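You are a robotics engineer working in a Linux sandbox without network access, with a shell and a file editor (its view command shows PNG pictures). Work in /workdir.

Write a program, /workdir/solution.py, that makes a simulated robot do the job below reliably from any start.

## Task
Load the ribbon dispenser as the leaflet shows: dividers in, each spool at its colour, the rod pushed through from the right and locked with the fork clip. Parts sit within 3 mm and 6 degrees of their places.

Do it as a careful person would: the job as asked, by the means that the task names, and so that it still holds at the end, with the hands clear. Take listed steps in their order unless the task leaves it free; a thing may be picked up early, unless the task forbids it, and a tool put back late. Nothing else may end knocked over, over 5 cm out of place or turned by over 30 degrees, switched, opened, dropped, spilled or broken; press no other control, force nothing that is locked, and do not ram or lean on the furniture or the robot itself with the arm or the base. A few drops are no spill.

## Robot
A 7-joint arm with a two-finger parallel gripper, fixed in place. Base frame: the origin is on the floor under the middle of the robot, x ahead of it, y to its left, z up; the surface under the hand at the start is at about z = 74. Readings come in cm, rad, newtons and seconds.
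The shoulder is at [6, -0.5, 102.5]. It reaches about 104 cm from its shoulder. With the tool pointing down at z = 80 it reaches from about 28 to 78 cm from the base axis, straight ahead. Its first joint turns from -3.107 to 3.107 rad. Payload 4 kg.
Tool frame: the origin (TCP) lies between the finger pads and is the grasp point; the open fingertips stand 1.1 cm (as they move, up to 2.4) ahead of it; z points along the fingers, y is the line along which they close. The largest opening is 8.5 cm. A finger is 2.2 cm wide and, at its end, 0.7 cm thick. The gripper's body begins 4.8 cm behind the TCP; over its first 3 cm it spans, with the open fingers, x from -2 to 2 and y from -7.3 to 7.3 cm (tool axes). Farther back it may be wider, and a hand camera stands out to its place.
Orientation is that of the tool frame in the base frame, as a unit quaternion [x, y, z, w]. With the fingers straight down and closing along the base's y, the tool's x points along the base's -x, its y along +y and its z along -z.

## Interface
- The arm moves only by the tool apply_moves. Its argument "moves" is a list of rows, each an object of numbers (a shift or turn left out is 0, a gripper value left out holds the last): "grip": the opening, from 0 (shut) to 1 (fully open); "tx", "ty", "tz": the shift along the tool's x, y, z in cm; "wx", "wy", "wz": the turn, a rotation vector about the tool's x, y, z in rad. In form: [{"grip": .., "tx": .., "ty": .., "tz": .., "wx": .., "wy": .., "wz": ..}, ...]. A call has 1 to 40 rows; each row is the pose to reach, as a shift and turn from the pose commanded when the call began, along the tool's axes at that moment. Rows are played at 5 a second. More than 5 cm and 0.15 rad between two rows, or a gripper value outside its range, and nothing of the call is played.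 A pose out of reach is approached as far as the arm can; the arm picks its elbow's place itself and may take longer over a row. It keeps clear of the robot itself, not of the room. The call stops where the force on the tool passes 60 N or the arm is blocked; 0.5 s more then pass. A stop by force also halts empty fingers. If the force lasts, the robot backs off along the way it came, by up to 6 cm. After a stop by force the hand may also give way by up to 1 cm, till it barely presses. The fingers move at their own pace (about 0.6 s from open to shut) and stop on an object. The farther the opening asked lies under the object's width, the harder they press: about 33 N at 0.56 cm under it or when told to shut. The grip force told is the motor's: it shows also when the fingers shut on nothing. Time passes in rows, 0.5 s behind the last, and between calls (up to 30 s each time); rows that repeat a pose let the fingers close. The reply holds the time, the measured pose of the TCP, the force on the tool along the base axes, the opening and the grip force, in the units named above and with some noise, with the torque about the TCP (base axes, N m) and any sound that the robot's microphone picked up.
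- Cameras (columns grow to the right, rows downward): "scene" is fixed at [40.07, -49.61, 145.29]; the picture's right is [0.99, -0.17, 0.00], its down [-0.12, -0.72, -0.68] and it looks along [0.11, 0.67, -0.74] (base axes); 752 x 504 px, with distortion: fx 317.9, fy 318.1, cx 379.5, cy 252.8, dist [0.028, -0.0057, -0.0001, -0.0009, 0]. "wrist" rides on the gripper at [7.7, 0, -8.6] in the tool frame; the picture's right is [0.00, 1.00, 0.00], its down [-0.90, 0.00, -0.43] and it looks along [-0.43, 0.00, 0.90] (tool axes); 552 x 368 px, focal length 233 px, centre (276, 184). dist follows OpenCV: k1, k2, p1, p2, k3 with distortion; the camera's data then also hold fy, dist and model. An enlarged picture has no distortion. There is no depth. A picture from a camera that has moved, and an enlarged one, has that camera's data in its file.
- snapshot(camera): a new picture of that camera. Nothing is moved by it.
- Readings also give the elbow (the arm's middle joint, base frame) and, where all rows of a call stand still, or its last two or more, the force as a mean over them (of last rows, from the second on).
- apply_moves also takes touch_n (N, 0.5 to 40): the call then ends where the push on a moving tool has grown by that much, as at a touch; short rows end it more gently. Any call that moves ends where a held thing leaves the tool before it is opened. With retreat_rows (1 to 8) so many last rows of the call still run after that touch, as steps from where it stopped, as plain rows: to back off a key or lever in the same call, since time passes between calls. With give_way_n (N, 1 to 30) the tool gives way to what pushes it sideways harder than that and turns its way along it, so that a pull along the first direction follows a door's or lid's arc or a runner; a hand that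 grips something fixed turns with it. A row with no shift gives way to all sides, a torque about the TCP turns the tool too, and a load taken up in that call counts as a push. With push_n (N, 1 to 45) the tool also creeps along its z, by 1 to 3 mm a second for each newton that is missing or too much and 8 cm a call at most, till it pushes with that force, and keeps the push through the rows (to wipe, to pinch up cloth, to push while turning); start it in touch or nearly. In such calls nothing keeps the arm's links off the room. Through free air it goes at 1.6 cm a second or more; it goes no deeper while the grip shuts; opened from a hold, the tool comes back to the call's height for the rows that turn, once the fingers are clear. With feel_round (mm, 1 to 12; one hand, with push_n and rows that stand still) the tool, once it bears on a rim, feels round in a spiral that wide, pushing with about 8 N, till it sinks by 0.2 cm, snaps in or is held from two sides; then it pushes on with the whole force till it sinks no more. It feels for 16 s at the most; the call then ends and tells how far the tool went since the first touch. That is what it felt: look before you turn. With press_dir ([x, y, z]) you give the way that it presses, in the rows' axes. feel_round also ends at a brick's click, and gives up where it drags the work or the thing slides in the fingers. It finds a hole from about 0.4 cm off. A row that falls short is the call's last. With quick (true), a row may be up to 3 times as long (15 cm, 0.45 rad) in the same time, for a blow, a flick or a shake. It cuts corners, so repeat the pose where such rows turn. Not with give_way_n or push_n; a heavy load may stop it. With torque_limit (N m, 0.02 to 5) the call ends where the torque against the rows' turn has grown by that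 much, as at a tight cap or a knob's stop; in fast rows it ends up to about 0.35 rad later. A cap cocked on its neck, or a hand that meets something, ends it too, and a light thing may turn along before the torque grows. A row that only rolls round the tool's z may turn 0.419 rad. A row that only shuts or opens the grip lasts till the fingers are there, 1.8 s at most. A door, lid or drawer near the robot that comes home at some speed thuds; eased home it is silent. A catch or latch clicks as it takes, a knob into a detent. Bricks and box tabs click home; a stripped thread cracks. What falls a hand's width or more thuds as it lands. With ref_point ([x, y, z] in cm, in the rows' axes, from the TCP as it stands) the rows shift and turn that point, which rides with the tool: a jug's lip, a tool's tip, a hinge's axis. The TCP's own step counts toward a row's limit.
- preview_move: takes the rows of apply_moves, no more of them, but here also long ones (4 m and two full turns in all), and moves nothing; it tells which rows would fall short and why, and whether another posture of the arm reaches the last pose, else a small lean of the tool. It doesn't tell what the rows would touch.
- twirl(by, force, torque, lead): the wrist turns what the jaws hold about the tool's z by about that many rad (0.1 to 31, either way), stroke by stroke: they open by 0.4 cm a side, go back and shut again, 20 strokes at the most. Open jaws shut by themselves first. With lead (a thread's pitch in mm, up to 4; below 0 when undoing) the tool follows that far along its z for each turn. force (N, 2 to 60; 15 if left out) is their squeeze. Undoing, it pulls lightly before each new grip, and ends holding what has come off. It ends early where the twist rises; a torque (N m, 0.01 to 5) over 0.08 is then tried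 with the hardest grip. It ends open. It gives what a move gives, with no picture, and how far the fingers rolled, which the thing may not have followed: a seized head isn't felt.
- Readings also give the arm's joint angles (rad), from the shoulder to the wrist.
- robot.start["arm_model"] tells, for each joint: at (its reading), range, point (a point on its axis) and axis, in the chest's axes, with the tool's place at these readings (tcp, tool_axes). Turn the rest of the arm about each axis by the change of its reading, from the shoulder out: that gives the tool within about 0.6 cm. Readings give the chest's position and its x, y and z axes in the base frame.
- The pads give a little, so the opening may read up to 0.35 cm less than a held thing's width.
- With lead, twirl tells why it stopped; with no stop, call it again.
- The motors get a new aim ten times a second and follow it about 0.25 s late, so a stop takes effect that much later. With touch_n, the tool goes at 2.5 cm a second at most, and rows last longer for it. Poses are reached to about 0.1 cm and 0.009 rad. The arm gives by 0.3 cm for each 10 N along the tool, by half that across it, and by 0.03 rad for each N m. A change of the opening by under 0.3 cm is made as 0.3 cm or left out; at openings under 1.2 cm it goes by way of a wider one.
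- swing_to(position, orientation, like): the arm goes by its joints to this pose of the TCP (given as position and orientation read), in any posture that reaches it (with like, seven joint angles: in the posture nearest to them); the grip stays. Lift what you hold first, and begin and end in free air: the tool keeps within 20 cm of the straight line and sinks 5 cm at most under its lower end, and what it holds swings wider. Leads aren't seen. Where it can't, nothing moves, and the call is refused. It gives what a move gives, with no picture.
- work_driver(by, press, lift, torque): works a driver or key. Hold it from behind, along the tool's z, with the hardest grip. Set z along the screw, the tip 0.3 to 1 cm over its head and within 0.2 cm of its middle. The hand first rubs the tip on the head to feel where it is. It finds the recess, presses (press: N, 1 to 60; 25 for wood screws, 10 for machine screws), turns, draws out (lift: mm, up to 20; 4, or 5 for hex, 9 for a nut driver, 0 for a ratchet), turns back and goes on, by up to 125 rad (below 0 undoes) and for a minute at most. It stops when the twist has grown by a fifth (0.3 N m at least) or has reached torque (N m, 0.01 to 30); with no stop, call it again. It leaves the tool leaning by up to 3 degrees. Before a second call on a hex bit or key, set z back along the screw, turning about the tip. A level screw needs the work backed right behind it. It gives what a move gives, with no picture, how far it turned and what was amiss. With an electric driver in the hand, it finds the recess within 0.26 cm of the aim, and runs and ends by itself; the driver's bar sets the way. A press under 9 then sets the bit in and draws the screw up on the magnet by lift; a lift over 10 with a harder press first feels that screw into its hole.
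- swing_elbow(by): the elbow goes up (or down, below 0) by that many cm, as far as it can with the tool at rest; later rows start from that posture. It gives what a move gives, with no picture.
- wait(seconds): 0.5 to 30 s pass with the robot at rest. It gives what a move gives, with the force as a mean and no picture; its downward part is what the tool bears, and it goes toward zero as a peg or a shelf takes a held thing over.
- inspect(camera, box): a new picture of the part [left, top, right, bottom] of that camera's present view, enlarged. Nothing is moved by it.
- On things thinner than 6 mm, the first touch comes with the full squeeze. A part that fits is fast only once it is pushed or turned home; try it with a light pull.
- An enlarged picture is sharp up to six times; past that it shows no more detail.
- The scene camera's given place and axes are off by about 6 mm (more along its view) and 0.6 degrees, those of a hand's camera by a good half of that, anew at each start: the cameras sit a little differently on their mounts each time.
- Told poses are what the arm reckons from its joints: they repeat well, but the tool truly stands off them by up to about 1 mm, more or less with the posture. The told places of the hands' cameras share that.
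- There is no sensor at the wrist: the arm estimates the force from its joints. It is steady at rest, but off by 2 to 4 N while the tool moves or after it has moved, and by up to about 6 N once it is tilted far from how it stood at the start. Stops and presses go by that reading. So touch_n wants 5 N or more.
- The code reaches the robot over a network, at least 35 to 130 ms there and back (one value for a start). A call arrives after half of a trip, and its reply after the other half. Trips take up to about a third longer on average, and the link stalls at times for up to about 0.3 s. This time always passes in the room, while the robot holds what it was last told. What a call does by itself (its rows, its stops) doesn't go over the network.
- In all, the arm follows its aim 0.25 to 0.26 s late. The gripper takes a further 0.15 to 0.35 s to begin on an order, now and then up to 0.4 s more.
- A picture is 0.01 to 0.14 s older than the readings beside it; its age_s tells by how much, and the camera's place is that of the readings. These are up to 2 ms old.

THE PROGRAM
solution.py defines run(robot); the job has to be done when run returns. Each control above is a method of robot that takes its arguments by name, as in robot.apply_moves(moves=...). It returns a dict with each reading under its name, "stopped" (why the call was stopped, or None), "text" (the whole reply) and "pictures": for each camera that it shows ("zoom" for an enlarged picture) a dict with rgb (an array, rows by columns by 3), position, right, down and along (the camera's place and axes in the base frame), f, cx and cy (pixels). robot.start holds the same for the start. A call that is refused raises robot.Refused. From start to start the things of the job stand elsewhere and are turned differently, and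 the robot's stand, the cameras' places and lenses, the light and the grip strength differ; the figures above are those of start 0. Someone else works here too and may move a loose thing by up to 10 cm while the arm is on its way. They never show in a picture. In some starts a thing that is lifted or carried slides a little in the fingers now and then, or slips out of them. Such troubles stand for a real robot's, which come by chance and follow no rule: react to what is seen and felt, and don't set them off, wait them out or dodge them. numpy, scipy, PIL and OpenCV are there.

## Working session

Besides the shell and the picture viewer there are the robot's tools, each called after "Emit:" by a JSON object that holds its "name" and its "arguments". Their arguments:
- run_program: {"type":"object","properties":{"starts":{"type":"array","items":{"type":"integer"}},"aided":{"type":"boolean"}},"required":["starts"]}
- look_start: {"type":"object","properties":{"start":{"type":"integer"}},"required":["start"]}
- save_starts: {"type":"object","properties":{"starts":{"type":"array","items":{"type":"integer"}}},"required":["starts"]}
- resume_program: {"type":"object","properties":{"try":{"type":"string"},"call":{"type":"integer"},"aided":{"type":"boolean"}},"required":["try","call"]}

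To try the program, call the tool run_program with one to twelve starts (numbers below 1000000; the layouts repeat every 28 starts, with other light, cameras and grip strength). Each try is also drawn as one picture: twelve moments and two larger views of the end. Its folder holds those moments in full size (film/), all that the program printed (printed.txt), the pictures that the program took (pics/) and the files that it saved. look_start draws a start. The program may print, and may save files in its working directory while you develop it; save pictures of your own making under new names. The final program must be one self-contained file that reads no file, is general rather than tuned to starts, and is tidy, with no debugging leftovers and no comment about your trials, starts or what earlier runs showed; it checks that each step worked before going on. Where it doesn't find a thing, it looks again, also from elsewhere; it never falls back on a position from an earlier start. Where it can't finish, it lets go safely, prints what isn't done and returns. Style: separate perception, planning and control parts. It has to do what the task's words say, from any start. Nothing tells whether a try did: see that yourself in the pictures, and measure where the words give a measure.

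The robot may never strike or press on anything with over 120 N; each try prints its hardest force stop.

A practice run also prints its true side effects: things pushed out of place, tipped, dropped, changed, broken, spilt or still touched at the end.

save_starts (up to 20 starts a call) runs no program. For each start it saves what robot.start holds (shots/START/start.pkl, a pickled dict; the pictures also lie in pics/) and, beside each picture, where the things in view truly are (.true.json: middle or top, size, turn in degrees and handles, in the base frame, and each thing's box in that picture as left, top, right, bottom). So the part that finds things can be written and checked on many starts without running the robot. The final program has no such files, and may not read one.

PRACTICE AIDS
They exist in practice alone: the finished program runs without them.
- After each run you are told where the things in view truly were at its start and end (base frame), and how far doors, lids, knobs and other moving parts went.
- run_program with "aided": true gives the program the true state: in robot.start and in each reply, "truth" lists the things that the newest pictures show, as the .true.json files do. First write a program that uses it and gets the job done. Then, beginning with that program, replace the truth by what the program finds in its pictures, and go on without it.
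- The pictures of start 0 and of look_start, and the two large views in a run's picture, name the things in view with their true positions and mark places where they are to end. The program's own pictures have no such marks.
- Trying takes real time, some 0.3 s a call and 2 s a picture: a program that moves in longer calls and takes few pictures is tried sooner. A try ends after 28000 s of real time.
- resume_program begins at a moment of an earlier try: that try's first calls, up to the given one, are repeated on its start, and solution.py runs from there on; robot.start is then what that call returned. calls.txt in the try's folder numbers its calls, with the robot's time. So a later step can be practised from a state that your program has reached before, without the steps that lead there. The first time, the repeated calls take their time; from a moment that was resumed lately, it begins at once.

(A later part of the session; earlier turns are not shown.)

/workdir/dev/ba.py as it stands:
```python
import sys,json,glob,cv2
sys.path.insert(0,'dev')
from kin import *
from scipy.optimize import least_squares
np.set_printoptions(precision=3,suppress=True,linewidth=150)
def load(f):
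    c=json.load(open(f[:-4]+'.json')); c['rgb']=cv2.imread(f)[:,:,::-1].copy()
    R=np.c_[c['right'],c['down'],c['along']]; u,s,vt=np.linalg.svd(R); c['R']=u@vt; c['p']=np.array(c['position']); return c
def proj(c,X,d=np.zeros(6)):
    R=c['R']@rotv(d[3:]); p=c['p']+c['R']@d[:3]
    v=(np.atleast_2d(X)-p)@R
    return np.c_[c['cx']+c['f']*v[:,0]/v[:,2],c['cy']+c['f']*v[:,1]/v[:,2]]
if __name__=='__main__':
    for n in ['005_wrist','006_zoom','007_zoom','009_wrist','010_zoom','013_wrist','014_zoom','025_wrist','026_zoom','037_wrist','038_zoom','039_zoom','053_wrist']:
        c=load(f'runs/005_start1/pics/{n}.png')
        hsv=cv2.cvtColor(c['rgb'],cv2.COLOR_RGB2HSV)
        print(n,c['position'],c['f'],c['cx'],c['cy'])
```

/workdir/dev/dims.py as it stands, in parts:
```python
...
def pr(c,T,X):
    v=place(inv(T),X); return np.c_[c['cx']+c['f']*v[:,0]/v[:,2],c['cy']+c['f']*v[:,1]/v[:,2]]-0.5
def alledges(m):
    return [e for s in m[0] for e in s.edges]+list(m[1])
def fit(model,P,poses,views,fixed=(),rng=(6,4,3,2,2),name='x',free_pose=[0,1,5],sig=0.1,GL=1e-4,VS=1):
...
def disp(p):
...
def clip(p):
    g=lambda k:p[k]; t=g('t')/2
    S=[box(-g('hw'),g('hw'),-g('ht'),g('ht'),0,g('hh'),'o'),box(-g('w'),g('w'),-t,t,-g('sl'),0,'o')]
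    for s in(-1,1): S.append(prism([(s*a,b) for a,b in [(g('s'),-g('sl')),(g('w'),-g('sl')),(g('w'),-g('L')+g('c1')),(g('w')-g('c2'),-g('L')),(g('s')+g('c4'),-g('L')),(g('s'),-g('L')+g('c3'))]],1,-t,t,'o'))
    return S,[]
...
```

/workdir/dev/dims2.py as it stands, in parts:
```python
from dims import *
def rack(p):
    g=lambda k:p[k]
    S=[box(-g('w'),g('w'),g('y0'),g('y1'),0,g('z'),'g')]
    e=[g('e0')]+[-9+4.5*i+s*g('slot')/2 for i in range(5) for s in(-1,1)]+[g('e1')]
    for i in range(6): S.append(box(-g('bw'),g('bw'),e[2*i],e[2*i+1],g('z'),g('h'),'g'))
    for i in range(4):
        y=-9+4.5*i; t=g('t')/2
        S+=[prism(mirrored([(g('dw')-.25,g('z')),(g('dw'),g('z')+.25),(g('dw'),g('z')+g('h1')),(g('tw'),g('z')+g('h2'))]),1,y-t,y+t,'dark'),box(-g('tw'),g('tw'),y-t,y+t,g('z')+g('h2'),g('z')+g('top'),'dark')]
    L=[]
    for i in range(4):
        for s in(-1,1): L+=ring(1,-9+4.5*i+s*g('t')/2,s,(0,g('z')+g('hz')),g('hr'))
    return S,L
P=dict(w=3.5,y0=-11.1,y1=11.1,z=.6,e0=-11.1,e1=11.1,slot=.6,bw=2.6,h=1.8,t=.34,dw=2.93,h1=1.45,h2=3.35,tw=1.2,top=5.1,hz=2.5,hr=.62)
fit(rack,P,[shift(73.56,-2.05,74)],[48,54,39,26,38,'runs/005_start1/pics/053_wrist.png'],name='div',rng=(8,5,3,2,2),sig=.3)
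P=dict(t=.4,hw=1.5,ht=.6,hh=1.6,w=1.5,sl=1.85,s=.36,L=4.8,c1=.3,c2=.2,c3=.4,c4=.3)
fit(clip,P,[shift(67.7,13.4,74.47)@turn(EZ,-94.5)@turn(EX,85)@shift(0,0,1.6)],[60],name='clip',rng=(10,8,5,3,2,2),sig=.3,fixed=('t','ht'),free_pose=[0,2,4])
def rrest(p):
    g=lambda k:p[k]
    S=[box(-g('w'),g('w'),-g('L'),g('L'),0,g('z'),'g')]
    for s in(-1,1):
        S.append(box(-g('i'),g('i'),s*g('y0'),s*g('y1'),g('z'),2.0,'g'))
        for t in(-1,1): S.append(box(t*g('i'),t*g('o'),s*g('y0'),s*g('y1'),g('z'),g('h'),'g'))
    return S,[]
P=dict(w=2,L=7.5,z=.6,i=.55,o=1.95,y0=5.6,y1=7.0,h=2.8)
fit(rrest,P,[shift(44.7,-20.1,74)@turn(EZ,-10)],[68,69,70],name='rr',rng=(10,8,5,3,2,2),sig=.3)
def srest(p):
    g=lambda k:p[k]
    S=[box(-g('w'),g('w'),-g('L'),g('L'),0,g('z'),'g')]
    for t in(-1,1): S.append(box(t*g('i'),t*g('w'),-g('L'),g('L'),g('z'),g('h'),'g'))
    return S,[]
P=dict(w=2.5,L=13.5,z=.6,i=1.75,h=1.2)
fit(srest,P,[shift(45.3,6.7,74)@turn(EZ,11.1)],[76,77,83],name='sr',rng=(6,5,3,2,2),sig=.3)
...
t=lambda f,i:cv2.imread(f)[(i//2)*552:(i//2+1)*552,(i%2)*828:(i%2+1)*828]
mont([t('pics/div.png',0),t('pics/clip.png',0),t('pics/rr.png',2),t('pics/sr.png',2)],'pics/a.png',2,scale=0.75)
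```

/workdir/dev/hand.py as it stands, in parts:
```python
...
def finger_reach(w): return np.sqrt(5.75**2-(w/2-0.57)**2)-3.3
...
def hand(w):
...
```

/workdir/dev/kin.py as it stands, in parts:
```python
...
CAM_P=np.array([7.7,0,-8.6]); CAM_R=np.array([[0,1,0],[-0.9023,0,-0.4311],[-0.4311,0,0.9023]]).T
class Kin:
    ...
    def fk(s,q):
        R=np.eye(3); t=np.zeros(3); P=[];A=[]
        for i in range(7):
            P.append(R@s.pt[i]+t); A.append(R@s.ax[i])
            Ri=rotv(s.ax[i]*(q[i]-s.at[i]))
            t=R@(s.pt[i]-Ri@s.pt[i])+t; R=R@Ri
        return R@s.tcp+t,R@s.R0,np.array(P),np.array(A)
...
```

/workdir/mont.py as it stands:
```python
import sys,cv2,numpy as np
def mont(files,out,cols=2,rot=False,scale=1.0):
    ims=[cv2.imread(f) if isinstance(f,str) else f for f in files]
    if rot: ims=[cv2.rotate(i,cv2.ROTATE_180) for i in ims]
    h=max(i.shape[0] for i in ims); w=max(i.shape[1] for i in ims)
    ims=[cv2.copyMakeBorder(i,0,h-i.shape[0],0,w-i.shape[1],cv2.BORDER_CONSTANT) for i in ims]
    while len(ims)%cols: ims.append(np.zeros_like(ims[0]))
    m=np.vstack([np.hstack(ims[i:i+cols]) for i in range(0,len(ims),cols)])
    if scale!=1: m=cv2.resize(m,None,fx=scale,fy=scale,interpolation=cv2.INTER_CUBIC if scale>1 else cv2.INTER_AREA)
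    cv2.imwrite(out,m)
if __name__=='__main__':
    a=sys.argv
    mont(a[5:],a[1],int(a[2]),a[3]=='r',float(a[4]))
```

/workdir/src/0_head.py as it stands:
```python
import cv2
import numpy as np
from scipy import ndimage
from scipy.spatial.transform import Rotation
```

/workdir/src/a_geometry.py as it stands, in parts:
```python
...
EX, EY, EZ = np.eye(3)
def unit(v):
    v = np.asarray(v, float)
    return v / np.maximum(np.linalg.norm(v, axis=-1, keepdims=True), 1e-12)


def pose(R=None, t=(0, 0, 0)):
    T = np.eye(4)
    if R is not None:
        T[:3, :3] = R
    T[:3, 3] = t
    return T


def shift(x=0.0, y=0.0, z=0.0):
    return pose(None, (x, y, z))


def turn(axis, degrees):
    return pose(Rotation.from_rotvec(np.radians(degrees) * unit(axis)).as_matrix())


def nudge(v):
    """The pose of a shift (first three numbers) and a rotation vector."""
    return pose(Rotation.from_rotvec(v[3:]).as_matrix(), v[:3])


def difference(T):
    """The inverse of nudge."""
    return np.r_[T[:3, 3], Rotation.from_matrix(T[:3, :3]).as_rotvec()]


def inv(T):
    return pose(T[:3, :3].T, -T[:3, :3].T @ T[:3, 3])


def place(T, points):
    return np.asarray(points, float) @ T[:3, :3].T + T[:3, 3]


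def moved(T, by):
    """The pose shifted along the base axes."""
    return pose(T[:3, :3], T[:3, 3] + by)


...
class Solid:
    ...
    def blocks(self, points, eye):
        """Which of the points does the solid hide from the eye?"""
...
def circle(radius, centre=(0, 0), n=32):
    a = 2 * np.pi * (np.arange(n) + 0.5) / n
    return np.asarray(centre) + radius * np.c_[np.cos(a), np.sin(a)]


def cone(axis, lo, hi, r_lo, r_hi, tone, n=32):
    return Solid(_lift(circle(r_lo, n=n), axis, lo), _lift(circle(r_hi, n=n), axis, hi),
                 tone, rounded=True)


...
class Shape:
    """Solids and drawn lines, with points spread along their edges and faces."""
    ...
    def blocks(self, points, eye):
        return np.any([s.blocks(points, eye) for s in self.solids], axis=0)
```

Emit:
{"name": "run_program", "arguments": {"starts": [1,0,12], "aided": true}}

```text
start 1: the program ran to its end; ended at 53 s after 33 calls; force stops 0; side effects: none; picture: runs/007_start1/film.png
truly, at the start (base frame, cm): white ribbon dispenser middle [61.6, -5.9, 76.9], turned -94.0 degrees; red ribbon spool middle [46.4, 1.4, 77.1], turned -169.0 degrees; yellow ribbon spool middle [43.2, 17.3, 77.1], turned -169.0 degrees; green ribbon spool middle [47.4, -3.9, 77.1], turned -169.0 degrees; blue ribbon spool middle [44.3, 12.0, 77.1], turned -169.0 degrees; pink ribbon spool middle [45.3, 6.7, 77.1], turned -169.0 degrees; black divider middle [73.6, 2.5, 77.3], turned -90.0 degrees; black divider middle [73.6, -2.0, 77.3], turned -90.0 degrees; black divider middle [73.6, -6.5, 77.3], turned -90.0 degrees; black divider middle [73.6, -11.0, 77.3], turned -90.0 degrees; orange fork clip middle [67.7, 13.4, 74.5], turned 175.0 degrees; spindle rod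 middle [44.5, -21.1, 76.5], turned -10.0 degrees; spool rest middle [45.3, 6.7, 74.6], turned -79.0 degrees
truly, at the end (base frame, cm): white ribbon dispenser middle [61.6, -5.9, 76.9], turned -94.0 degrees; red ribbon spool middle [46.4, 1.4, 77.1], turned -169.0 degrees; yellow ribbon spool middle [43.2, 17.3, 77.1], turned -169.0 degrees; green ribbon spool middle [47.4, -3.9, 77.1], turned -169.0 degrees; blue ribbon spool middle [44.3, 12.0, 77.1], turned -169.0 degrees; pink ribbon spool middle [45.3, 6.7, 77.1], turned -169.0 degrees; black divider middle [73.6, 2.5, 77.3], turned -90.0 degrees; black divider middle [73.6, -2.0, 77.3], turned -90.0 degrees; black divider middle [73.6, -6.5, 77.3], turned -90.0 degrees; black divider middle [73.6, -11.0, 77.3], turned -90.0 degrees; orange fork clip middle [67.7, 13.4, 74.5], turned 175.0 degrees; spindle rod middle [44.5, -21.1, 76.5], turned -10.0 degrees; rod rest middle [44.7, -20.1, 75.4], turned -100.0 degrees; spool rest middle [45.3, 6.7, 74.6], turned -79.0 degrees; divider rest middle [73.6, -2.0, 74.9], turned -90.0 degrees
['stopped', 'text', 'taken', 'truth', 'pictures']

start 0: the program ran to its end; ended at 58 s after 33 calls; force stops 0; side effects: none; picture: runs/007_start0/film.png
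truly, at the start (base frame, cm): white ribbon dispenser middle [65.8, -8.4, 76.9], turned -86.0 degrees; red ribbon spool middle [51.3, 0.6, 77.1], turned 164.0 degrees; yellow ribbon spool middle [55.7, 16.1, 77.1], turned 164.0 degrees; green ribbon spool middle [49.9, -4.6, 77.1], turned 164.0 degrees; blue ribbon spool middle [54.3, 10.9, 77.1], turned 164.0 degrees; pink ribbon spool middle [52.8, 5.8, 77.1], turned 164.0 degrees; black divider middle [78.2, -1.5, 77.3], turned -92.0 degrees; black divider middle [78.0, -6.0, 77.3], turned -92.0 degrees; black divider middle [77.9, -10.5, 77.3], turned -92.0 degrees; black divider middle [77.8, -15.0, 77.3], turned -92.0 degrees; orange fork clip middle [64.7, 13.1, 74.5], turned -145.0 degrees; spindle rod middle [45.3, -20.0, 76.5], turned -32.0 degrees; spool rest middle [52.8, 5.8, 74.6], turned -106.0 degrees
truly, at the end (base frame, cm): white ribbon dispenser middle [65.8, -8.4, 76.9], turned -86.0 degrees; red ribbon spool middle [51.3, 0.6, 77.1], turned 164.0 degrees; yellow ribbon spool middle [55.7, 16.1, 77.1], turned 164.0 degrees; green ribbon spool middle [49.9, -4.6, 77.1], turned 164.0 degrees; blue ribbon spool middle [54.3, 10.9, 77.1], turned 164.0 degrees; pink ribbon spool middle [52.8, 5.8, 77.1], turned 164.0 degrees; black divider middle [78.2, -1.5, 77.3], turned -92.0 degrees; black divider middle [78.0, -6.0, 77.3], turned -92.0 degrees; black divider middle [77.9, -10.5, 77.3], turned -92.0 degrees; black divider middle [77.8, -15.0, 77.3], turned -92.0 degrees; orange fork clip middle [64.7, 13.1, 74.5], turned -145.0 degrees; spindle rod middle [45.3, -20.0, 76.5], turned -32.0 degrees; rod rest middle [46.0, -19.1, 75.4], turned -122.0 degrees; spool rest middle [52.8, 5.8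, 74.6], turned -106.0 degrees; divider rest middle [78.0, -6.0, 74.9], turned -92.0 degrees
['stopped', 'text', 'taken', 'truth', 'pictures']

start 12: the program ran to its end; ended at 54 s after 33 calls; force stops 0; side effects: none; picture: runs/007_start12/film.png
truly, at the start (base frame, cm): white ribbon dispenser middle [60.4, -14.4, 76.9], turned 91.0 degrees; red ribbon spool middle [48.1, -15.3, 77.1], turned 172.0 degrees; yellow ribbon spool middle [50.3, 0.8, 77.1], turned 172.0 degrees; green ribbon spool middle [47.4, -20.6, 77.1], turned 172.0 degrees; blue ribbon spool middle [49.6, -4.6, 77.1], turned 172.0 degrees; pink ribbon spool middle [48.8, -9.9, 77.1], turned 172.0 degrees; black divider middle [72.5, -8.5, 77.3], turned -86.0 degrees; black divider middle [72.8, -13.0, 77.3], turned -86.0 degrees; black divider middle [73.1, -17.5, 77.3], turned -86.0 degrees; black divider middle [73.4, -22.0, 77.3], turned -86.0 degrees; orange fork clip middle [69.2, 10.2, 74.5], turned -62.0 degrees; spindle rod middle [46.9, -36.7, 76.5], turned -27.0 degrees; rod rest middle [47.5, -35.8, 75.4], turned -117.0 degrees; spool rest middle [48.8, -9.9, 74.6], turned -98.0 degrees
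truly, at the end (base frame, cm): white ribbon dispenser middle [60.4, -14.4, 76.9], turned 91.0 degrees; red ribbon spool middle [48.1, -15.3, 77.1], turned 172.0 degrees; yellow ribbon spool middle [50.3, 0.8, 77.1], turned 172.0 degrees; green ribbon spool middle [47.4, -20.6, 77.1], turned 172.0 degrees; blue ribbon spool middle [49.6, -4.6, 77.1], turned 172.0 degrees; pink ribbon spool middle [48.8, -9.9, 77.1], turned 172.0 degrees; black divider middle [72.5, -8.5, 77.3], turned -86.0 degrees; black divider middle [72.8, -13.0, 77.3], turned -86.0 degrees; black divider middle [73.1, -17.5, 77.3], turned -86.0 degrees; black divider middle [73.4, -22.0, 77.3], turned -86.0 degrees; orange fork clip middle [69.2, 10.2, 74.5], turned -62.0 degrees; spindle rod middle [46.9, -36.7, 76.5], turned -27.0 degrees; spool rest middle [48.8, -9.9, 74.6], turned -98.0 degrees; rod rest middle [47.5, -35.8, 75.4], turned -117.0 degrees; divider rest middle [72.8, -13.0, 74.9], turned -86.0 degrees
['stopped', 'text', 'taken', 'truth', 'pictures']
```

```bash
cd /workdir; ls runs/007_start1; cat > dev/dims4.py <<'EOF'
from dims import *
from hand import finger_reach,hand
from mont import mont
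import pickle,scipy.sparse as sp
P={'w': 3.4, 'fl': 1.36, 'sh': 2.84, 'tw': 1.403, 'top': 5.75, 'bw': 4.508, 'b0': -9.818, 'b1': 10.413, 'bz': 0.8, 'yo': 7.711, 'yi': 6.915, 'f1': 8.988, 'wi': 2.994, 'sw': 2.84, 'g0': 0.894, 'g1': 2.081, 'gy0': 8.212, 'gy1': 8.638, 'gz': 4.003, 'sp': 1.55, 'pitch': 2.844, 'slot': 0.473, 'bt': 2.84, 'cz': 0.3, 'cy': 0.091, 'bi': 2.605, 'hz': 3.9, 'hr': 0.597, 'dr': 0.746, 'dz': 2.0, 'dr2': 0.576, 'dx': 4.013, 'dr3': 0.478,
 'px':1.1,'pd':0,'pz':0,'pt':.7,'pk':0,'pzk':0}
def pads(p,w):
    tip=finger_reach(w)+p['pz']+p['pzk']*(w-5)/5; h=w/2+p['pd']+p['pk']*(w-5)/5; L=[]
    for s in(-1,1):
        x=p['px']
        L+=[((-x,s*h,tip-.5),(-x,s*h,tip-3)),((-.6,s*h,tip),(.6,s*h,tip)),((x,s*h,tip-.5),(x,s*h,tip-3)),((x,s*(h+.15),tip),(x,s*(h+.55),tip)),((x,s*(h+p['pt']),tip-.3),(x,s*(h+p['pt']),tip-.8))]
    return np.array(L,float)
keys=[k for k in P if k!='cz']; nk=len(keys)
starts=[1,0,12]; V=[]; D0=[]; M0=[]
for si,s in enumerate(starts):
    d=pickle.load(open(f'runs/007_start{s}/data.pkl','rb')); t=d['truth'][0]
    D0.append(shift(*t['centre'][:2],74)@turn(EZ,t['yaw']+90)@shift(0,-.35,0)); ms=[]
    for v in d['data'][1:]:
        c=v['pic']; R=Rotation.from_matrix(np.c_[c['right'],c['down'],c['along']]).as_matrix(); c['R']=R; c['p']=np.array(c['position']); v['si']=si
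        v['T']=pose(Rotation.from_quat(v['o']['orientation']).as_matrix(),v['o']['position']); ms.append(inv(v['T'])@pose(R,c['p'])); V.append(v)
    dm=np.array([difference(inv(ms[0])@m) for m in ms]); M0.append(ms[0]@nudge(dm.mean(0))); print('mount sd',dm.std(0)*[1,1,1,57,57,57],M0[-1][:3,3])
x0=np.r_[[P[k] for k in keys],np.zeros(12*3+6*len(V))]; x=x0.copy()
sg=np.r_[[.2]*nk,np.tile([.2,.2,.2,.006,.006,.006,.1,.1,.03,.001,.001,.02],3),np.tile([.03,.03,.03,.0007,.0007,.0007],len(V))]
def unpack(x):
    Q=dict(P); Q.update(zip(keys,x[:nk])); y=x[nk:nk+36].reshape(3,12); z=x[nk+36:].reshape(-1,6)
    Ds=[D0[i]@nudge(y[i,6:]) for i in range(3)]
    Cs=[M0[v['si']]@nudge(y[v['si'],:6]) if v['tag']=='pad' else pose(v['pic']['R'],v['pic']['p'])@nudge(y[v['si'],:6]+z[i]) for i,v in enumerate(V)]
    return Q,Ds,Cs
fr9=np.linspace(0,1,9)[:,None,None]
def padpts(Q,w):
    L=pads(Q,w); return (L[:,0]+fr9*(L[:,1]-L[:,0])).reshape(-1,3),np.tile(unit(L[:,1]-L[:,0]),(9,1))
for r in (16,10,7,5,3,2,2):
    Q,Ds,Cs=unpack(x); m=disp(Q); S=Shape(*m,step=0.3); E=alledges(m)
    A=np.array([e[0] for e in E]); B=np.array([e[1] for e in E]); L=np.linalg.norm(B-A,axis=1).clip(1e-6); U=(B-A)/L[:,None]; eid=[];fr=[]
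    for p,al in zip(S.point,S.along):
        t=np.clip(((p-A)*U).sum(1)/L,0,1); dd=np.linalg.norm(A+(B-A)*t[:,None]-p,axis=1)+np.linalg.norm(U-al,axis=1); k=dd.argmin(); eid.append(k); fr.append(t[k])
    eid=np.array(eid); fr=np.array(fr); obs=[]; ims=[]
    for vi,(v,C) in enumerate(zip(V,Cs)):
        c=v['pic']; im=cv2.GaussianBlur(c['rgb'].astype(np.float32),(0,0),0.8); vis=c['rgb'][:,:,::-1].copy()
        if v['tag']=='pad':
            X,al=padpts(Q,v['o']['width']); T=np.eye(4); ok=np.ones(len(X),bool)
        else:
            T=Ds[v['si']]; X,al=S.point,S.along; eye=place(inv(T),C[:3,3]); w=eye-X; f1=(w*S.n1).sum(1)>0; f2=(w*S.n2).sum(1)>0
            ok=np.where(S.sharp,f1|f2|~S.convex,f1!=f2); ok&=~S.blocks(X+.03*S.away,eye)
            for s_ in hand(8.5)[:11]: ok&=~s_.blocks(place(inv(v['T'])@T,X),place(inv(v['T']),C[:3,3]))
            if r>9: ok&=S.tone=='line'
        uv=pr(c,C,place(T,X)); t=unit(pr(c,C,place(T,X+0.01*al))-uv); n=np.c_[-t[:,1],t[:,0]]
        ok&=(uv>8).all(1)&(uv<[544,360]).all(1); idx=np.where(ok)[0]; s=np.arange(-r-1,r+1.01,0.25)
        if len(idx):
          pf=sum(cv2.remap(im,(uv[idx,None]+s[:,None]*n[idx,None]+k*t[idx,None]).astype(np.float32),None,cv2.INTER_LINEAR) for k in(-1,0,1))/3
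          g=np.linalg.norm(pf[:,4:]-pf[:,:-4],axis=2)/(pf[:,2:-2].mean(2)+30); ga=np.linalg.norm(pf[:,4:]-pf[:,:-4],axis=2); s=s[2:-2]
          pk=(ga>=np.roll(ga,1,1))&(ga>np.roll(ga,-1,1)); pk[:,[0,-1]]=False
          sc=np.minimum(g,0.15)*pk*np.exp(-(s/r)**2); b=sc.argmax(1); good=sc.max(1)>0.025
          for i,gg in zip(idx,good): cv2.circle(vis,tuple(np.round(uv[i]).astype(int).tolist()),0,(0,255,0) if gg else (0,0,255),-1)
          i=idx[good]; obs.append((vi,i,uv[i]+s[b[good],None]*n[i],n[i]))
        ims.append(vis)
    cache={}
    def res(x):
        Q,Ds,Cs=unpack(x); key=x[:nk].tobytes()
        if key not in cache:
            E=alledges(disp(Q)); A=np.array([e[0] for e in E]); B=np.array([e[1] for e in E]); cache[key]=A[eid]+(B-A)[eid]*fr[:,None]
        X=cache[key]
        return np.r_[np.concatenate([((pr(V[vi]['pic'],Cs[vi],padpts(Q,V[vi]['o']['width'])[0][i] if V[vi]['tag']=='pad' else place(Ds[V[vi]['si']],X[i]))-uv)*n).sum(1) for vi,i,uv,n in obs])/0.7,(x-x0)/sg]
    r0=res(x); J=np.array([(res(x+1e-5*e)-r0)/1e-5 for e in np.eye(len(x))]).T; dx=0*x
    for _ in range(6):
        rr=r0+J@dx; w=1/(1+rr**2/(1 if r<6 else 9)); w[-len(x):]=4 if r<6 else np.r_[[1e3]*nk,[1]*(len(x)-nk)]
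        dx=-np.linalg.solve(J.T@(J*w[:,None]),J.T@(w*r0))
    x=x+dx; print(r,np.median(np.abs(rr))*.7)
Q,Ds,Cs=unpack(x); print({k:round(float(v),3) for k,v in Q.items()})
y=x[nk:nk+36].reshape(3,12); print(y*[1,1,1,57,57,57,1,1,1,57,57,57]); z=x[nk+36:].reshape(-1,6); print(z[[v['tag']=='disp' for v in V]].std(0)*[1,1,1,57,57,57])
for i in range(3): print((M0[i]@nudge(y[i,:6]))[:3,3])
mont([ims[i] for i in(0,9,11,12,21,23,24,28,35)],'pics/a.png',3)
EOF
time python3 dev/dims4.py
```

```text
calls.txt
data.pkl
film
film.png
pics
printed.txt
solution.py
mount sd [0.077 0.076 0.041 0.083 0.077 0.066] [ 7.634  0.05  -8.546]
mount sd [0.093 0.069 0.053 0.052 0.042 0.04 ] [ 7.62   0.045 -8.551]
mount sd [0.085 0.093 0.061 0.044 0.041 0.053] [ 7.68   0.081 -8.537]
16 0.5025757005038388
10 0.2565320978425701
7 0.3528151104566673
5 0.2972763042329578
3 0.2601620966304366
2 0.255893512870665
2 0.25383394778492085
{'w': 3.378, 'fl': 1.402, 'sh': 2.891, 'tw': 1.392, 'top': 5.759, 'bw': 4.495, 'b0': -9.842, 'b1': 10.307, 'bz': 0.831, 'yo': 7.646, 'yi': 6.868, 'f1': 8.926, 'wi': 2.986, 'sw': 2.881, 'g0': 0.876, 'g1': 2.087, 'gy0': 8.201, 'gy1': 8.594, 'gz': 3.954, 'sp': 1.699, 'pitch': 2.825, 'slot': 0.509, 'bt': 2.882, 'cz': 0.3, 'cy': 0.05, 'bi': 2.589, 'hz': 3.953, 'hr': 0.577, 'dr': 0.739, 'dz': 2.118, 'dr2': 0.567, 'dx': 3.967, 'dr3': 0.472, 'px': 1.075, 'pd': -0.037, 'pz': -0.268, 'pt': 0.645, 'pk': -0.037, 'pzk': 0.032}
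[[ 0.078 -0.019  0.114 -0.049  0.179 -0.094 -0.036 -0.034  0.     0.006  0.002  0.128]
 [-0.039  0.192  0.077  0.071  0.36  -0.054 -0.05   0.028 -0.013  0.005 -0.039 -0.383]
 [-0.023  0.155 -0.109  0.038 -0.004  0.009  0.044  0.22  -0.002  0.018 -0.001  0.5  ]]
[0.022 0.02  0.016 0.012 0.019 0.01 ]
[ 7.602  0.128 -8.435]
[ 7.414  0.005 -8.564]
[ 7.587  0.058 -8.702]
real	0m14.476s
user	0m15.284s
sys	0m0.584s
```

View /workdir/pics/a.png

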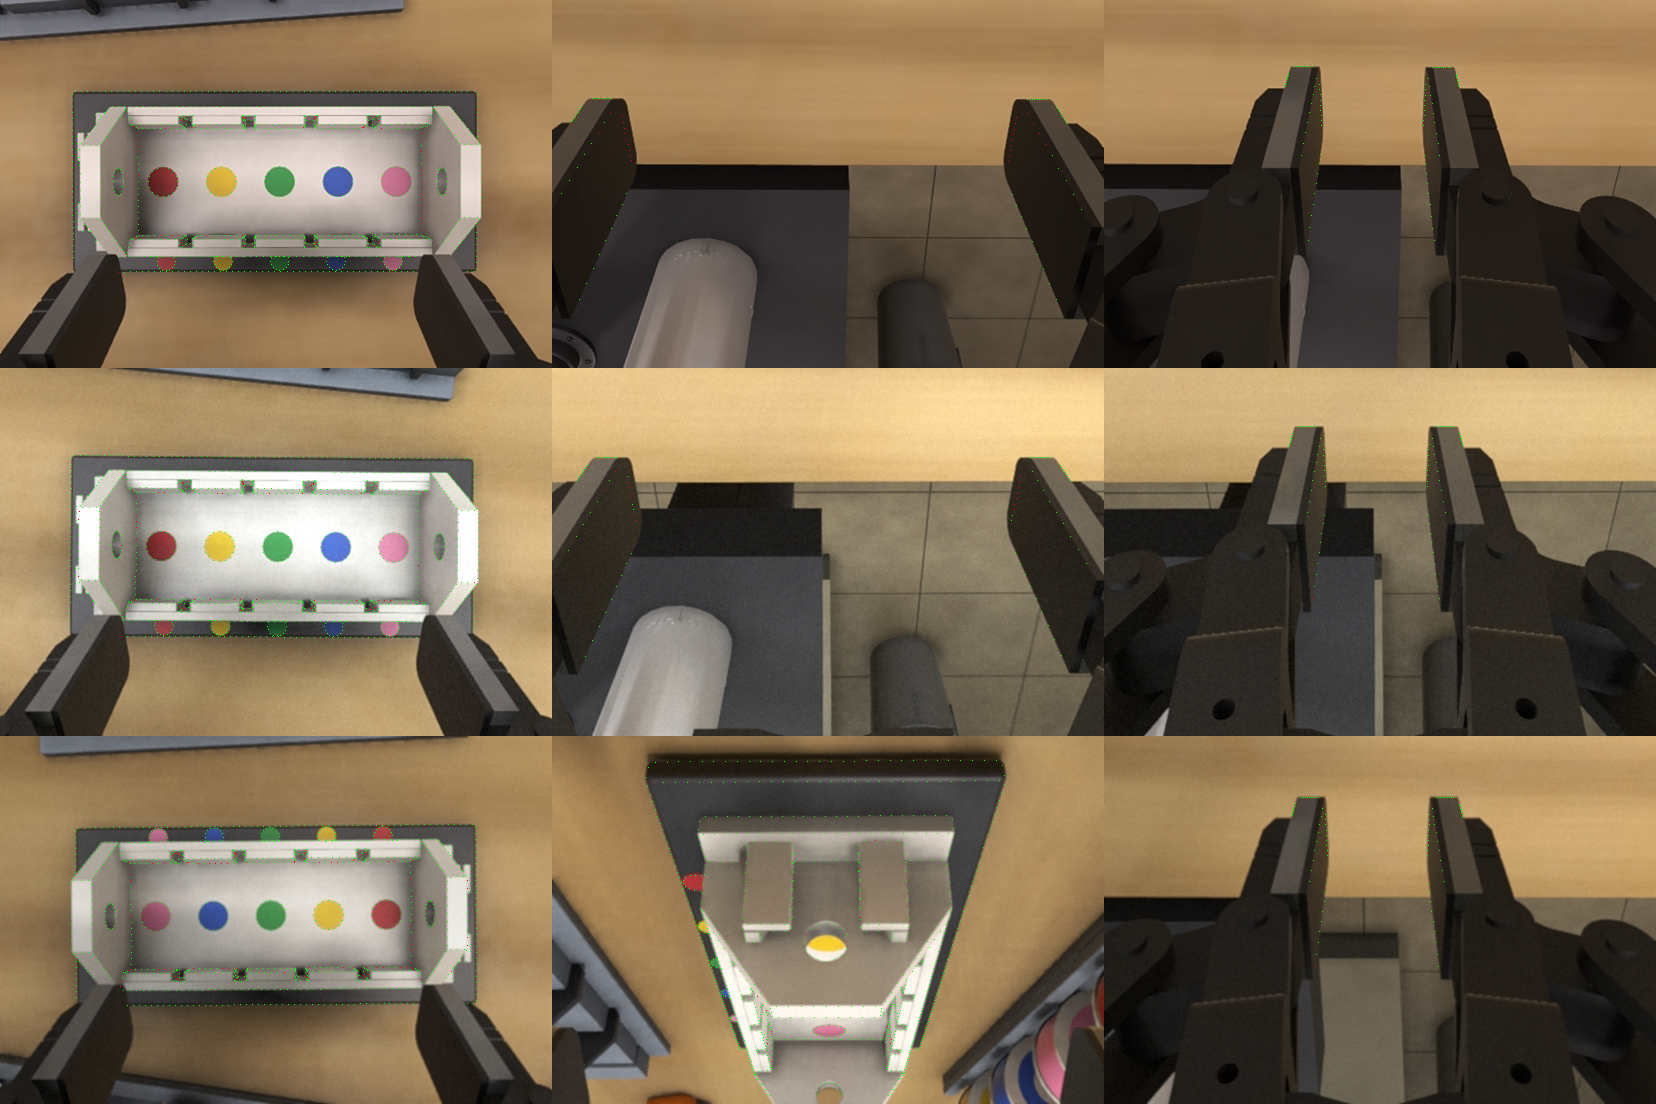

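```bash
cd /workdir; cat > dev/t4.py <<'EOF'
from dims import *
import pickle
from kin import Kin,CAM_P,CAM_R
for s in (1,0):
    d=pickle.load(open(f'runs/007_start{s}/data.pkl','rb')); K=Kin(pickle.load(open(f'shots/{s}/start.pkl','rb')))
    for v in d['data'][:11]:
        c=v['pic']; R=Rotation.from_quat(v['o']['orientation']).as_matrix(); Rc=np.c_[c['right'],c['down'],c['along']]
        Rt=Rc@CAM_R.T
        f=K.fk(v['o']['joint angles'])
        print(s,np.round(v['o']['position'],0),c['position']-(v['o']['position']+Rt@CAM_P),np.degrees(Rotation.from_matrix(Rt@R.T).as_rotvec()),'fk',f[0]-v['o']['position'],v['o']['joint angles'][6])
EOF
python3 dev/t4.py
```

```text
1 [ 54.  -6. 107.] [-0.112 -0.06  -0.059] [0.043 0.016 0.175] fk [-0.043 -0.018  0.021] 0.213
1 [58. -6. 85.] [-0.14  -0.072 -0.064] [0.029 0.036 0.013] fk [-0.101  0.014 -0.095] 0.131
1 [63. -6. 86.] [-0.119 -0.082 -0.074] [0.139 0.044 0.094] fk [-0.061 -0.033 -0.045] 0.068
1 [62. -7. 86.] [-0.107 -0.044 -0.071] [ 0.068 -0.021  0.082] fk [ 0.032 -0.033  0.052] -1.1
1 [62. -3. 85.] [-0.133 -0.054 -0.057] [0.103 0.052 0.123] fk [-0.022  0.003  0.031] -1.642
1 [ 61. -18.  84.] [-0.117 -0.051 -0.054] [-0.024  0.155  0.079] fk [-0.058 -0.005 -0.063] -0.819
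1 [62. -5. 86.] [-0.083 -0.088 -0.076] [0.123 0.004 0.046] fk [-0.05   0.024  0.002] 1.255
1 [61. -9. 85.] [-0.088 -0.122 -0.071] [0.174 0.088 0.08 ] fk [-0.076 -0.041 -0.03 ] 1.799
1 [62.  6. 84.] [-0.093 -0.113 -0.062] [0.146 0.086 0.114] fk [-0.032 -0.001 -0.   ] 0.902
1 [54. -5. 83.] [-0.087 -0.11  -0.094] [ 0.13  -0.002  0.076] fk [0.016 0.063 0.062] 0.447
1 [ 42. -11. 100.] [-0.075 -0.08  -0.076] [0.015 0.031 0.12 ] fk [ 0.023  0.003 -0.022] 0.393
0 [ 54.  -8. 107.] [-0.077 -0.087 -0.08 ] [ 0.006 -0.012 -0.029] fk [-0.039  0.043 -0.05 ] 0.319
0 [63. -9. 85.] [-0.09  -0.097 -0.061] [ 0.006 -0.213 -0.038] fk [ 0.066 -0.031  0.06 ] 0.518
0 [67. -8. 86.] [-0.107 -0.086 -0.098] [-0.046 -0.099 -0.07 ] fk [ 0.033  0.051 -0.023] 0.264
0 [ 66. -10.  86.] [-0.107 -0.058 -0.077] [-0.061 -0.033 -0.008] fk [-0.013  0.058 -0.058] -0.948
0 [66. -5. 85.] [-0.098 -0.087 -0.072] [-0.09  -0.057 -0.022] fk [ 0.009 -0.013  0.055] -1.461
0 [ 67. -21.  84.] [-0.092 -0.074 -0.045] [-0.11   0.05   0.076] fk [ 0.043  0.021 -0.028] -0.997
0 [66. -7. 86.] [-0.134 -0.099 -0.089] [0.051 0.003 0.044] fk [ 0.008  0.053 -0.024] 1.134
0 [ 66. -12.  85.] [-0.09  -0.078 -0.084] [ 0.021 -0.063  0.05 ] fk [ 0.016  0.03  -0.057] 1.649
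0 [65.  4. 84.] [-0.101 -0.118 -0.062] [-0.006 -0.019 -0.023] fk [ 0.065 -0.094  0.051] 0.806
0 [58. -9. 83.] [-0.102 -0.074 -0.064] [ 0.006 -0.046 -0.019] fk [-0.007  0.004  0.017] -0.042
0 [ 42. -13. 100.] [-0.122 -0.104 -0.075] [ 0.052 -0.07   0.019] fk [-0.005 -0.008  0.024] 0.136
```

```bash
cd /workdir; python3 - <<'EOF'
s=open('dev/dims4.py').read()
s=s.replace("M0.append(ms[0]@nudge(dm.mean(0)))","M0.append(pose(CAM_R,CAM_P))").replace("import pickle,","from kin import CAM_P,CAM_R\nCAM_R=Rotation.from_matrix(CAM_R).as_matrix()\nimport pickle,")
s=s.replace("pose(v['pic']['R'],v['pic']['p'])@nudge","v['T']@M0[0]@nudge")
s=s.replace("((-.6,s*h,tip),(.6,s*h,tip))","((-.5,s*h,tip+p['pe']),(.5,s*h,tip+p['pe']))").replace("'pzk':0}","'pzk':0,'pe':.22}").replace("'pz':0,","'pz':-.26,").replace("@shift(0,-.35,0)","@shift(0,-.24,0)")
open('dev/dims5.py','w').write(s)
EOF
python3 dev/dims5.py | tail -9
```

```text
2 0.2548533841613472
{'w': 3.377, 'fl': 1.452, 'sh': 2.937, 'tw': 1.391, 'top': 5.803, 'bw': 4.49, 'b0': -9.803, 'b1': 10.299, 'bz': 0.89, 'yo': 7.644, 'yi': 6.865, 'f1': 8.923, 'wi': 2.985, 'sw': 2.93, 'g0': 0.875, 'g1': 2.086, 'gy0': 8.199, 'gy1': 8.59, 'gz': 4.004, 'sp': 1.698, 'pitch': 2.824, 'slot': 0.508, 'bt': 2.931, 'cz': 0.3, 'cy': 0.05, 'bi': 2.588, 'hz': 4.0, 'hr': 0.577, 'dr': 0.738, 'dz': 2.165, 'dr2': 0.567, 'dx': 3.965, 'dr3': 0.471, 'px': 1.081, 'pd': -0.025, 'pz': -0.27, 'pt': 0.645, 'pk': -0.03, 'pzk': 0.03, 'pe': 0.333}
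[[ 0.145  0.011  0.139 -0.011  0.12  -0.082  0.068 -0.084  0.015 -0.065 -0.048  0.013]
 [ 0.022  0.228  0.1    0.141  0.286  0.011  0.045 -0.012  0.001  0.018 -0.036 -0.474]
 [ 0.078  0.136 -0.09   0.04  -0.092  0.026  0.019 -0.001  0.01   0.001  0.019  0.376]]
[0.018 0.011 0.019 0.01  0.015 0.018]
[ 7.63   0.145 -8.479]
[ 7.451  0.022 -8.608]
[ 7.616  0.078 -8.74 ]
```

```bash
cd /workdir
cat > dev/dims6.py <<'EOF'
import dims
from dims import *
meas.d=np.r_[.13,.0,.135,np.radians([-.03,.15,-.09])]
dims.camT=lambda c,d: moved(pose(c['R'],c['p'])@nudge(d),[.11,.07,.07])
src=open('dev/dims2.py').read(); exec(src[src.index('def rack'):src.index('P=dict(w=3.5')]); exec(src[src.index('def rrest'):src.index('P=dict(w=2,')]); exec(src[src.index('def srest'):src.index('P=dict(w=2.5')])
P=dict(w=3.58,y0=-11.15,y1=11.15,z=.58,e0=-11.15,e1=11.15,slot=.6,bw=2.5,h=1.75,t=.36,dw=2.92,h1=1.45,h2=3.35,tw=1.2,top=5.33,hz=2.52,hr=.66)
fit(rack,P,[shift(73.65,-2.05,74)],[48,54,39,26,38,'runs/005_start1/pics/053_wrist.png'],name='div',rng=(8,5,3,2,2),sig=.3,VS=2)
P=dict(t=.4,hw=1.5,ht=.6,hh=1.6,w=1.5,sl=1.85,s=.36,L=4.75,c1=.3,c2=.2,c3=.4,c4=.3)
fit(clip,P,[shift(67.75,13.4,74.47)@turn(EZ,-94.5)@turn(EX,85)@shift(0,0,1.6)],[60],name='clip',rng=(12,8,5,3,2,2),sig=.3,fixed=('t','ht'),free_pose=[0,2,4])
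P=dict(w=2,L=7.5,z=.6,i=.55,o=2,y0=5.7,y1=7.1,h=2.8)
fit(rrest,P,[shift(44.75,-20.15,74)@turn(EZ,-10)],[68,69,70],name='rr',rng=(14,10,8,5,3,2,2),sig=.3,fixed=('h',))
fit(srest,dict(w=2.6,L=13.5,z=.6,i=1.83,h=1.2),[shift(45.35,6.7,74)@turn(EZ,11.1)],[76,77,83],name='sr',rng=(6,5,3,2,2),sig=.3)
P=dict(h=1.1,hi=.92,R=2.45,r=2.36,r1=1.87,r2=1.08,r3=.62)
fit(spool,P,[shift(45.35,6.7,77.05)@turn(EZ,11)@shift(0,5.4*k,0) for k in range(-2,3)],[76,77,83],name='spool',free_pose=[0,1,2,5])
def rod(p):
    g=lambda k:p[k]
    return [cone(1,g('k0'),g('k0')+.15,g('R')-.15,g('R'),'dark'),cone(1,g('k0')+.15,-.15,g('R'),g('R'),'dark'),cone(1,-.15,0,g('R'),g('R')-.15,'dark'),cone(1,0,g('t0'),g('r'),g('r'),'steel',16),cone(1,g('t0'),g('g0'),g('r'),g('rg'),'steel',16),cone(1,g('g0'),g('g1'),g('rg'),g('rg'),'steel',16),cone(1,g('g1'),g('c0'),g('r'),g('r'),'steel',16),cone(1,g('c0'),g('tip'),g('r'),g('rt'),'steel',16)],[]
P=dict(k0=-2.4,R=1.2,r=.49,t0=14.9,g0=15.4,g1=16.2,rg=.28,c0=16.5,tip=17.6,rt=.12)
fit(rod,P,[shift(43.2,-28.6,76.5)@turn(EZ,-10)],[68,69,70],name='rod',rng=(8,5,3,2,2),sig=.3,free_pose=[0,1,2,5])
from mont import mont
t=lambda f,i:cv2.imread(f)[(i//2)*552:(i//2+1)*552,(i%2)*828:(i%2+1)*828]
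mont([t('pics/rod.png',1),t('pics/rr.png',2)],'pics/a.png',2,scale=0.75)
EOF
python3 dev/dims6.py
```

```text
div {'w': 3.572, 'y0': -11.189, 'y1': 11.108, 'z': 0.549, 'e0': -11.168, 'e1': 11.176, 'slot': 0.662, 'bw': 2.478, 'h': 1.691, 't': 0.368, 'dw': 2.901, 'h1': 1.437, 'h2': 3.324, 'tw': 1.18, 'top': 5.315, 'hz': 2.504, 'hr': 0.673} med 0.25934621218784815
[73.635 -2.019 74.   ] [-0.   -0.    0.11]
clip {'t': 0.4, 'hw': 1.467, 'ht': 0.6, 'hh': 1.596, 'w': 1.472, 'sl': 1.831, 's': 0.365, 'L': 4.68, 'c1': 0.277, 'c2': 0.194, 'c3': 0.485, 'c4': 0.279} med 0.23897763053370072
[66.138 13.508 74.611] [ 85.     0.01 -94.42]
rr {'w': 1.936, 'L': 7.459, 'z': 0.778, 'i': 0.547, 'o': 1.961, 'y0': 5.691, 'y1': 7.084, 'h': 2.8} med 0.3027282190905865
[ 44.658 -20.292  74.   ] [ 0.    0.   -9.93]
sr {'w': 2.574, 'L': 13.526, 'z': 0.595, 'i': 1.841, 'h': 1.186} med 0.4919788077135095
[45.348  6.748 74.   ] [-0.   0.  11.2]
spool {'h': 1.114, 'hi': 0.939, 'R': 2.474, 'r': 2.364, 'r1': 1.891, 'r2': 1.104, 'r3': 0.635} med 0.25383250347365666
[47.448 -3.782 77.027] [ 0.   -0.   11.33]
[46.409  1.469 77.015] [ 0.    0.   11.25]
[45.362  6.735 76.993] [-0.   -0.   11.21]
[44.318 11.998 77.036] [ 0.    0.   11.19]
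[43.279 17.263 77.015] [ 0.   -0.   10.95]
rod {'k0': -2.509, 'R': 1.175, 'r': 0.497, 't0': 14.865, 'g0': 15.342, 'g1': 16.123, 'rg': 0.283, 'c0': 16.439, 'tip': 17.471, 'rt': 0.135} med 0.24821875121819856
[ 43.185 -28.51   76.42 ] [-0.    0.   -9.87]
```

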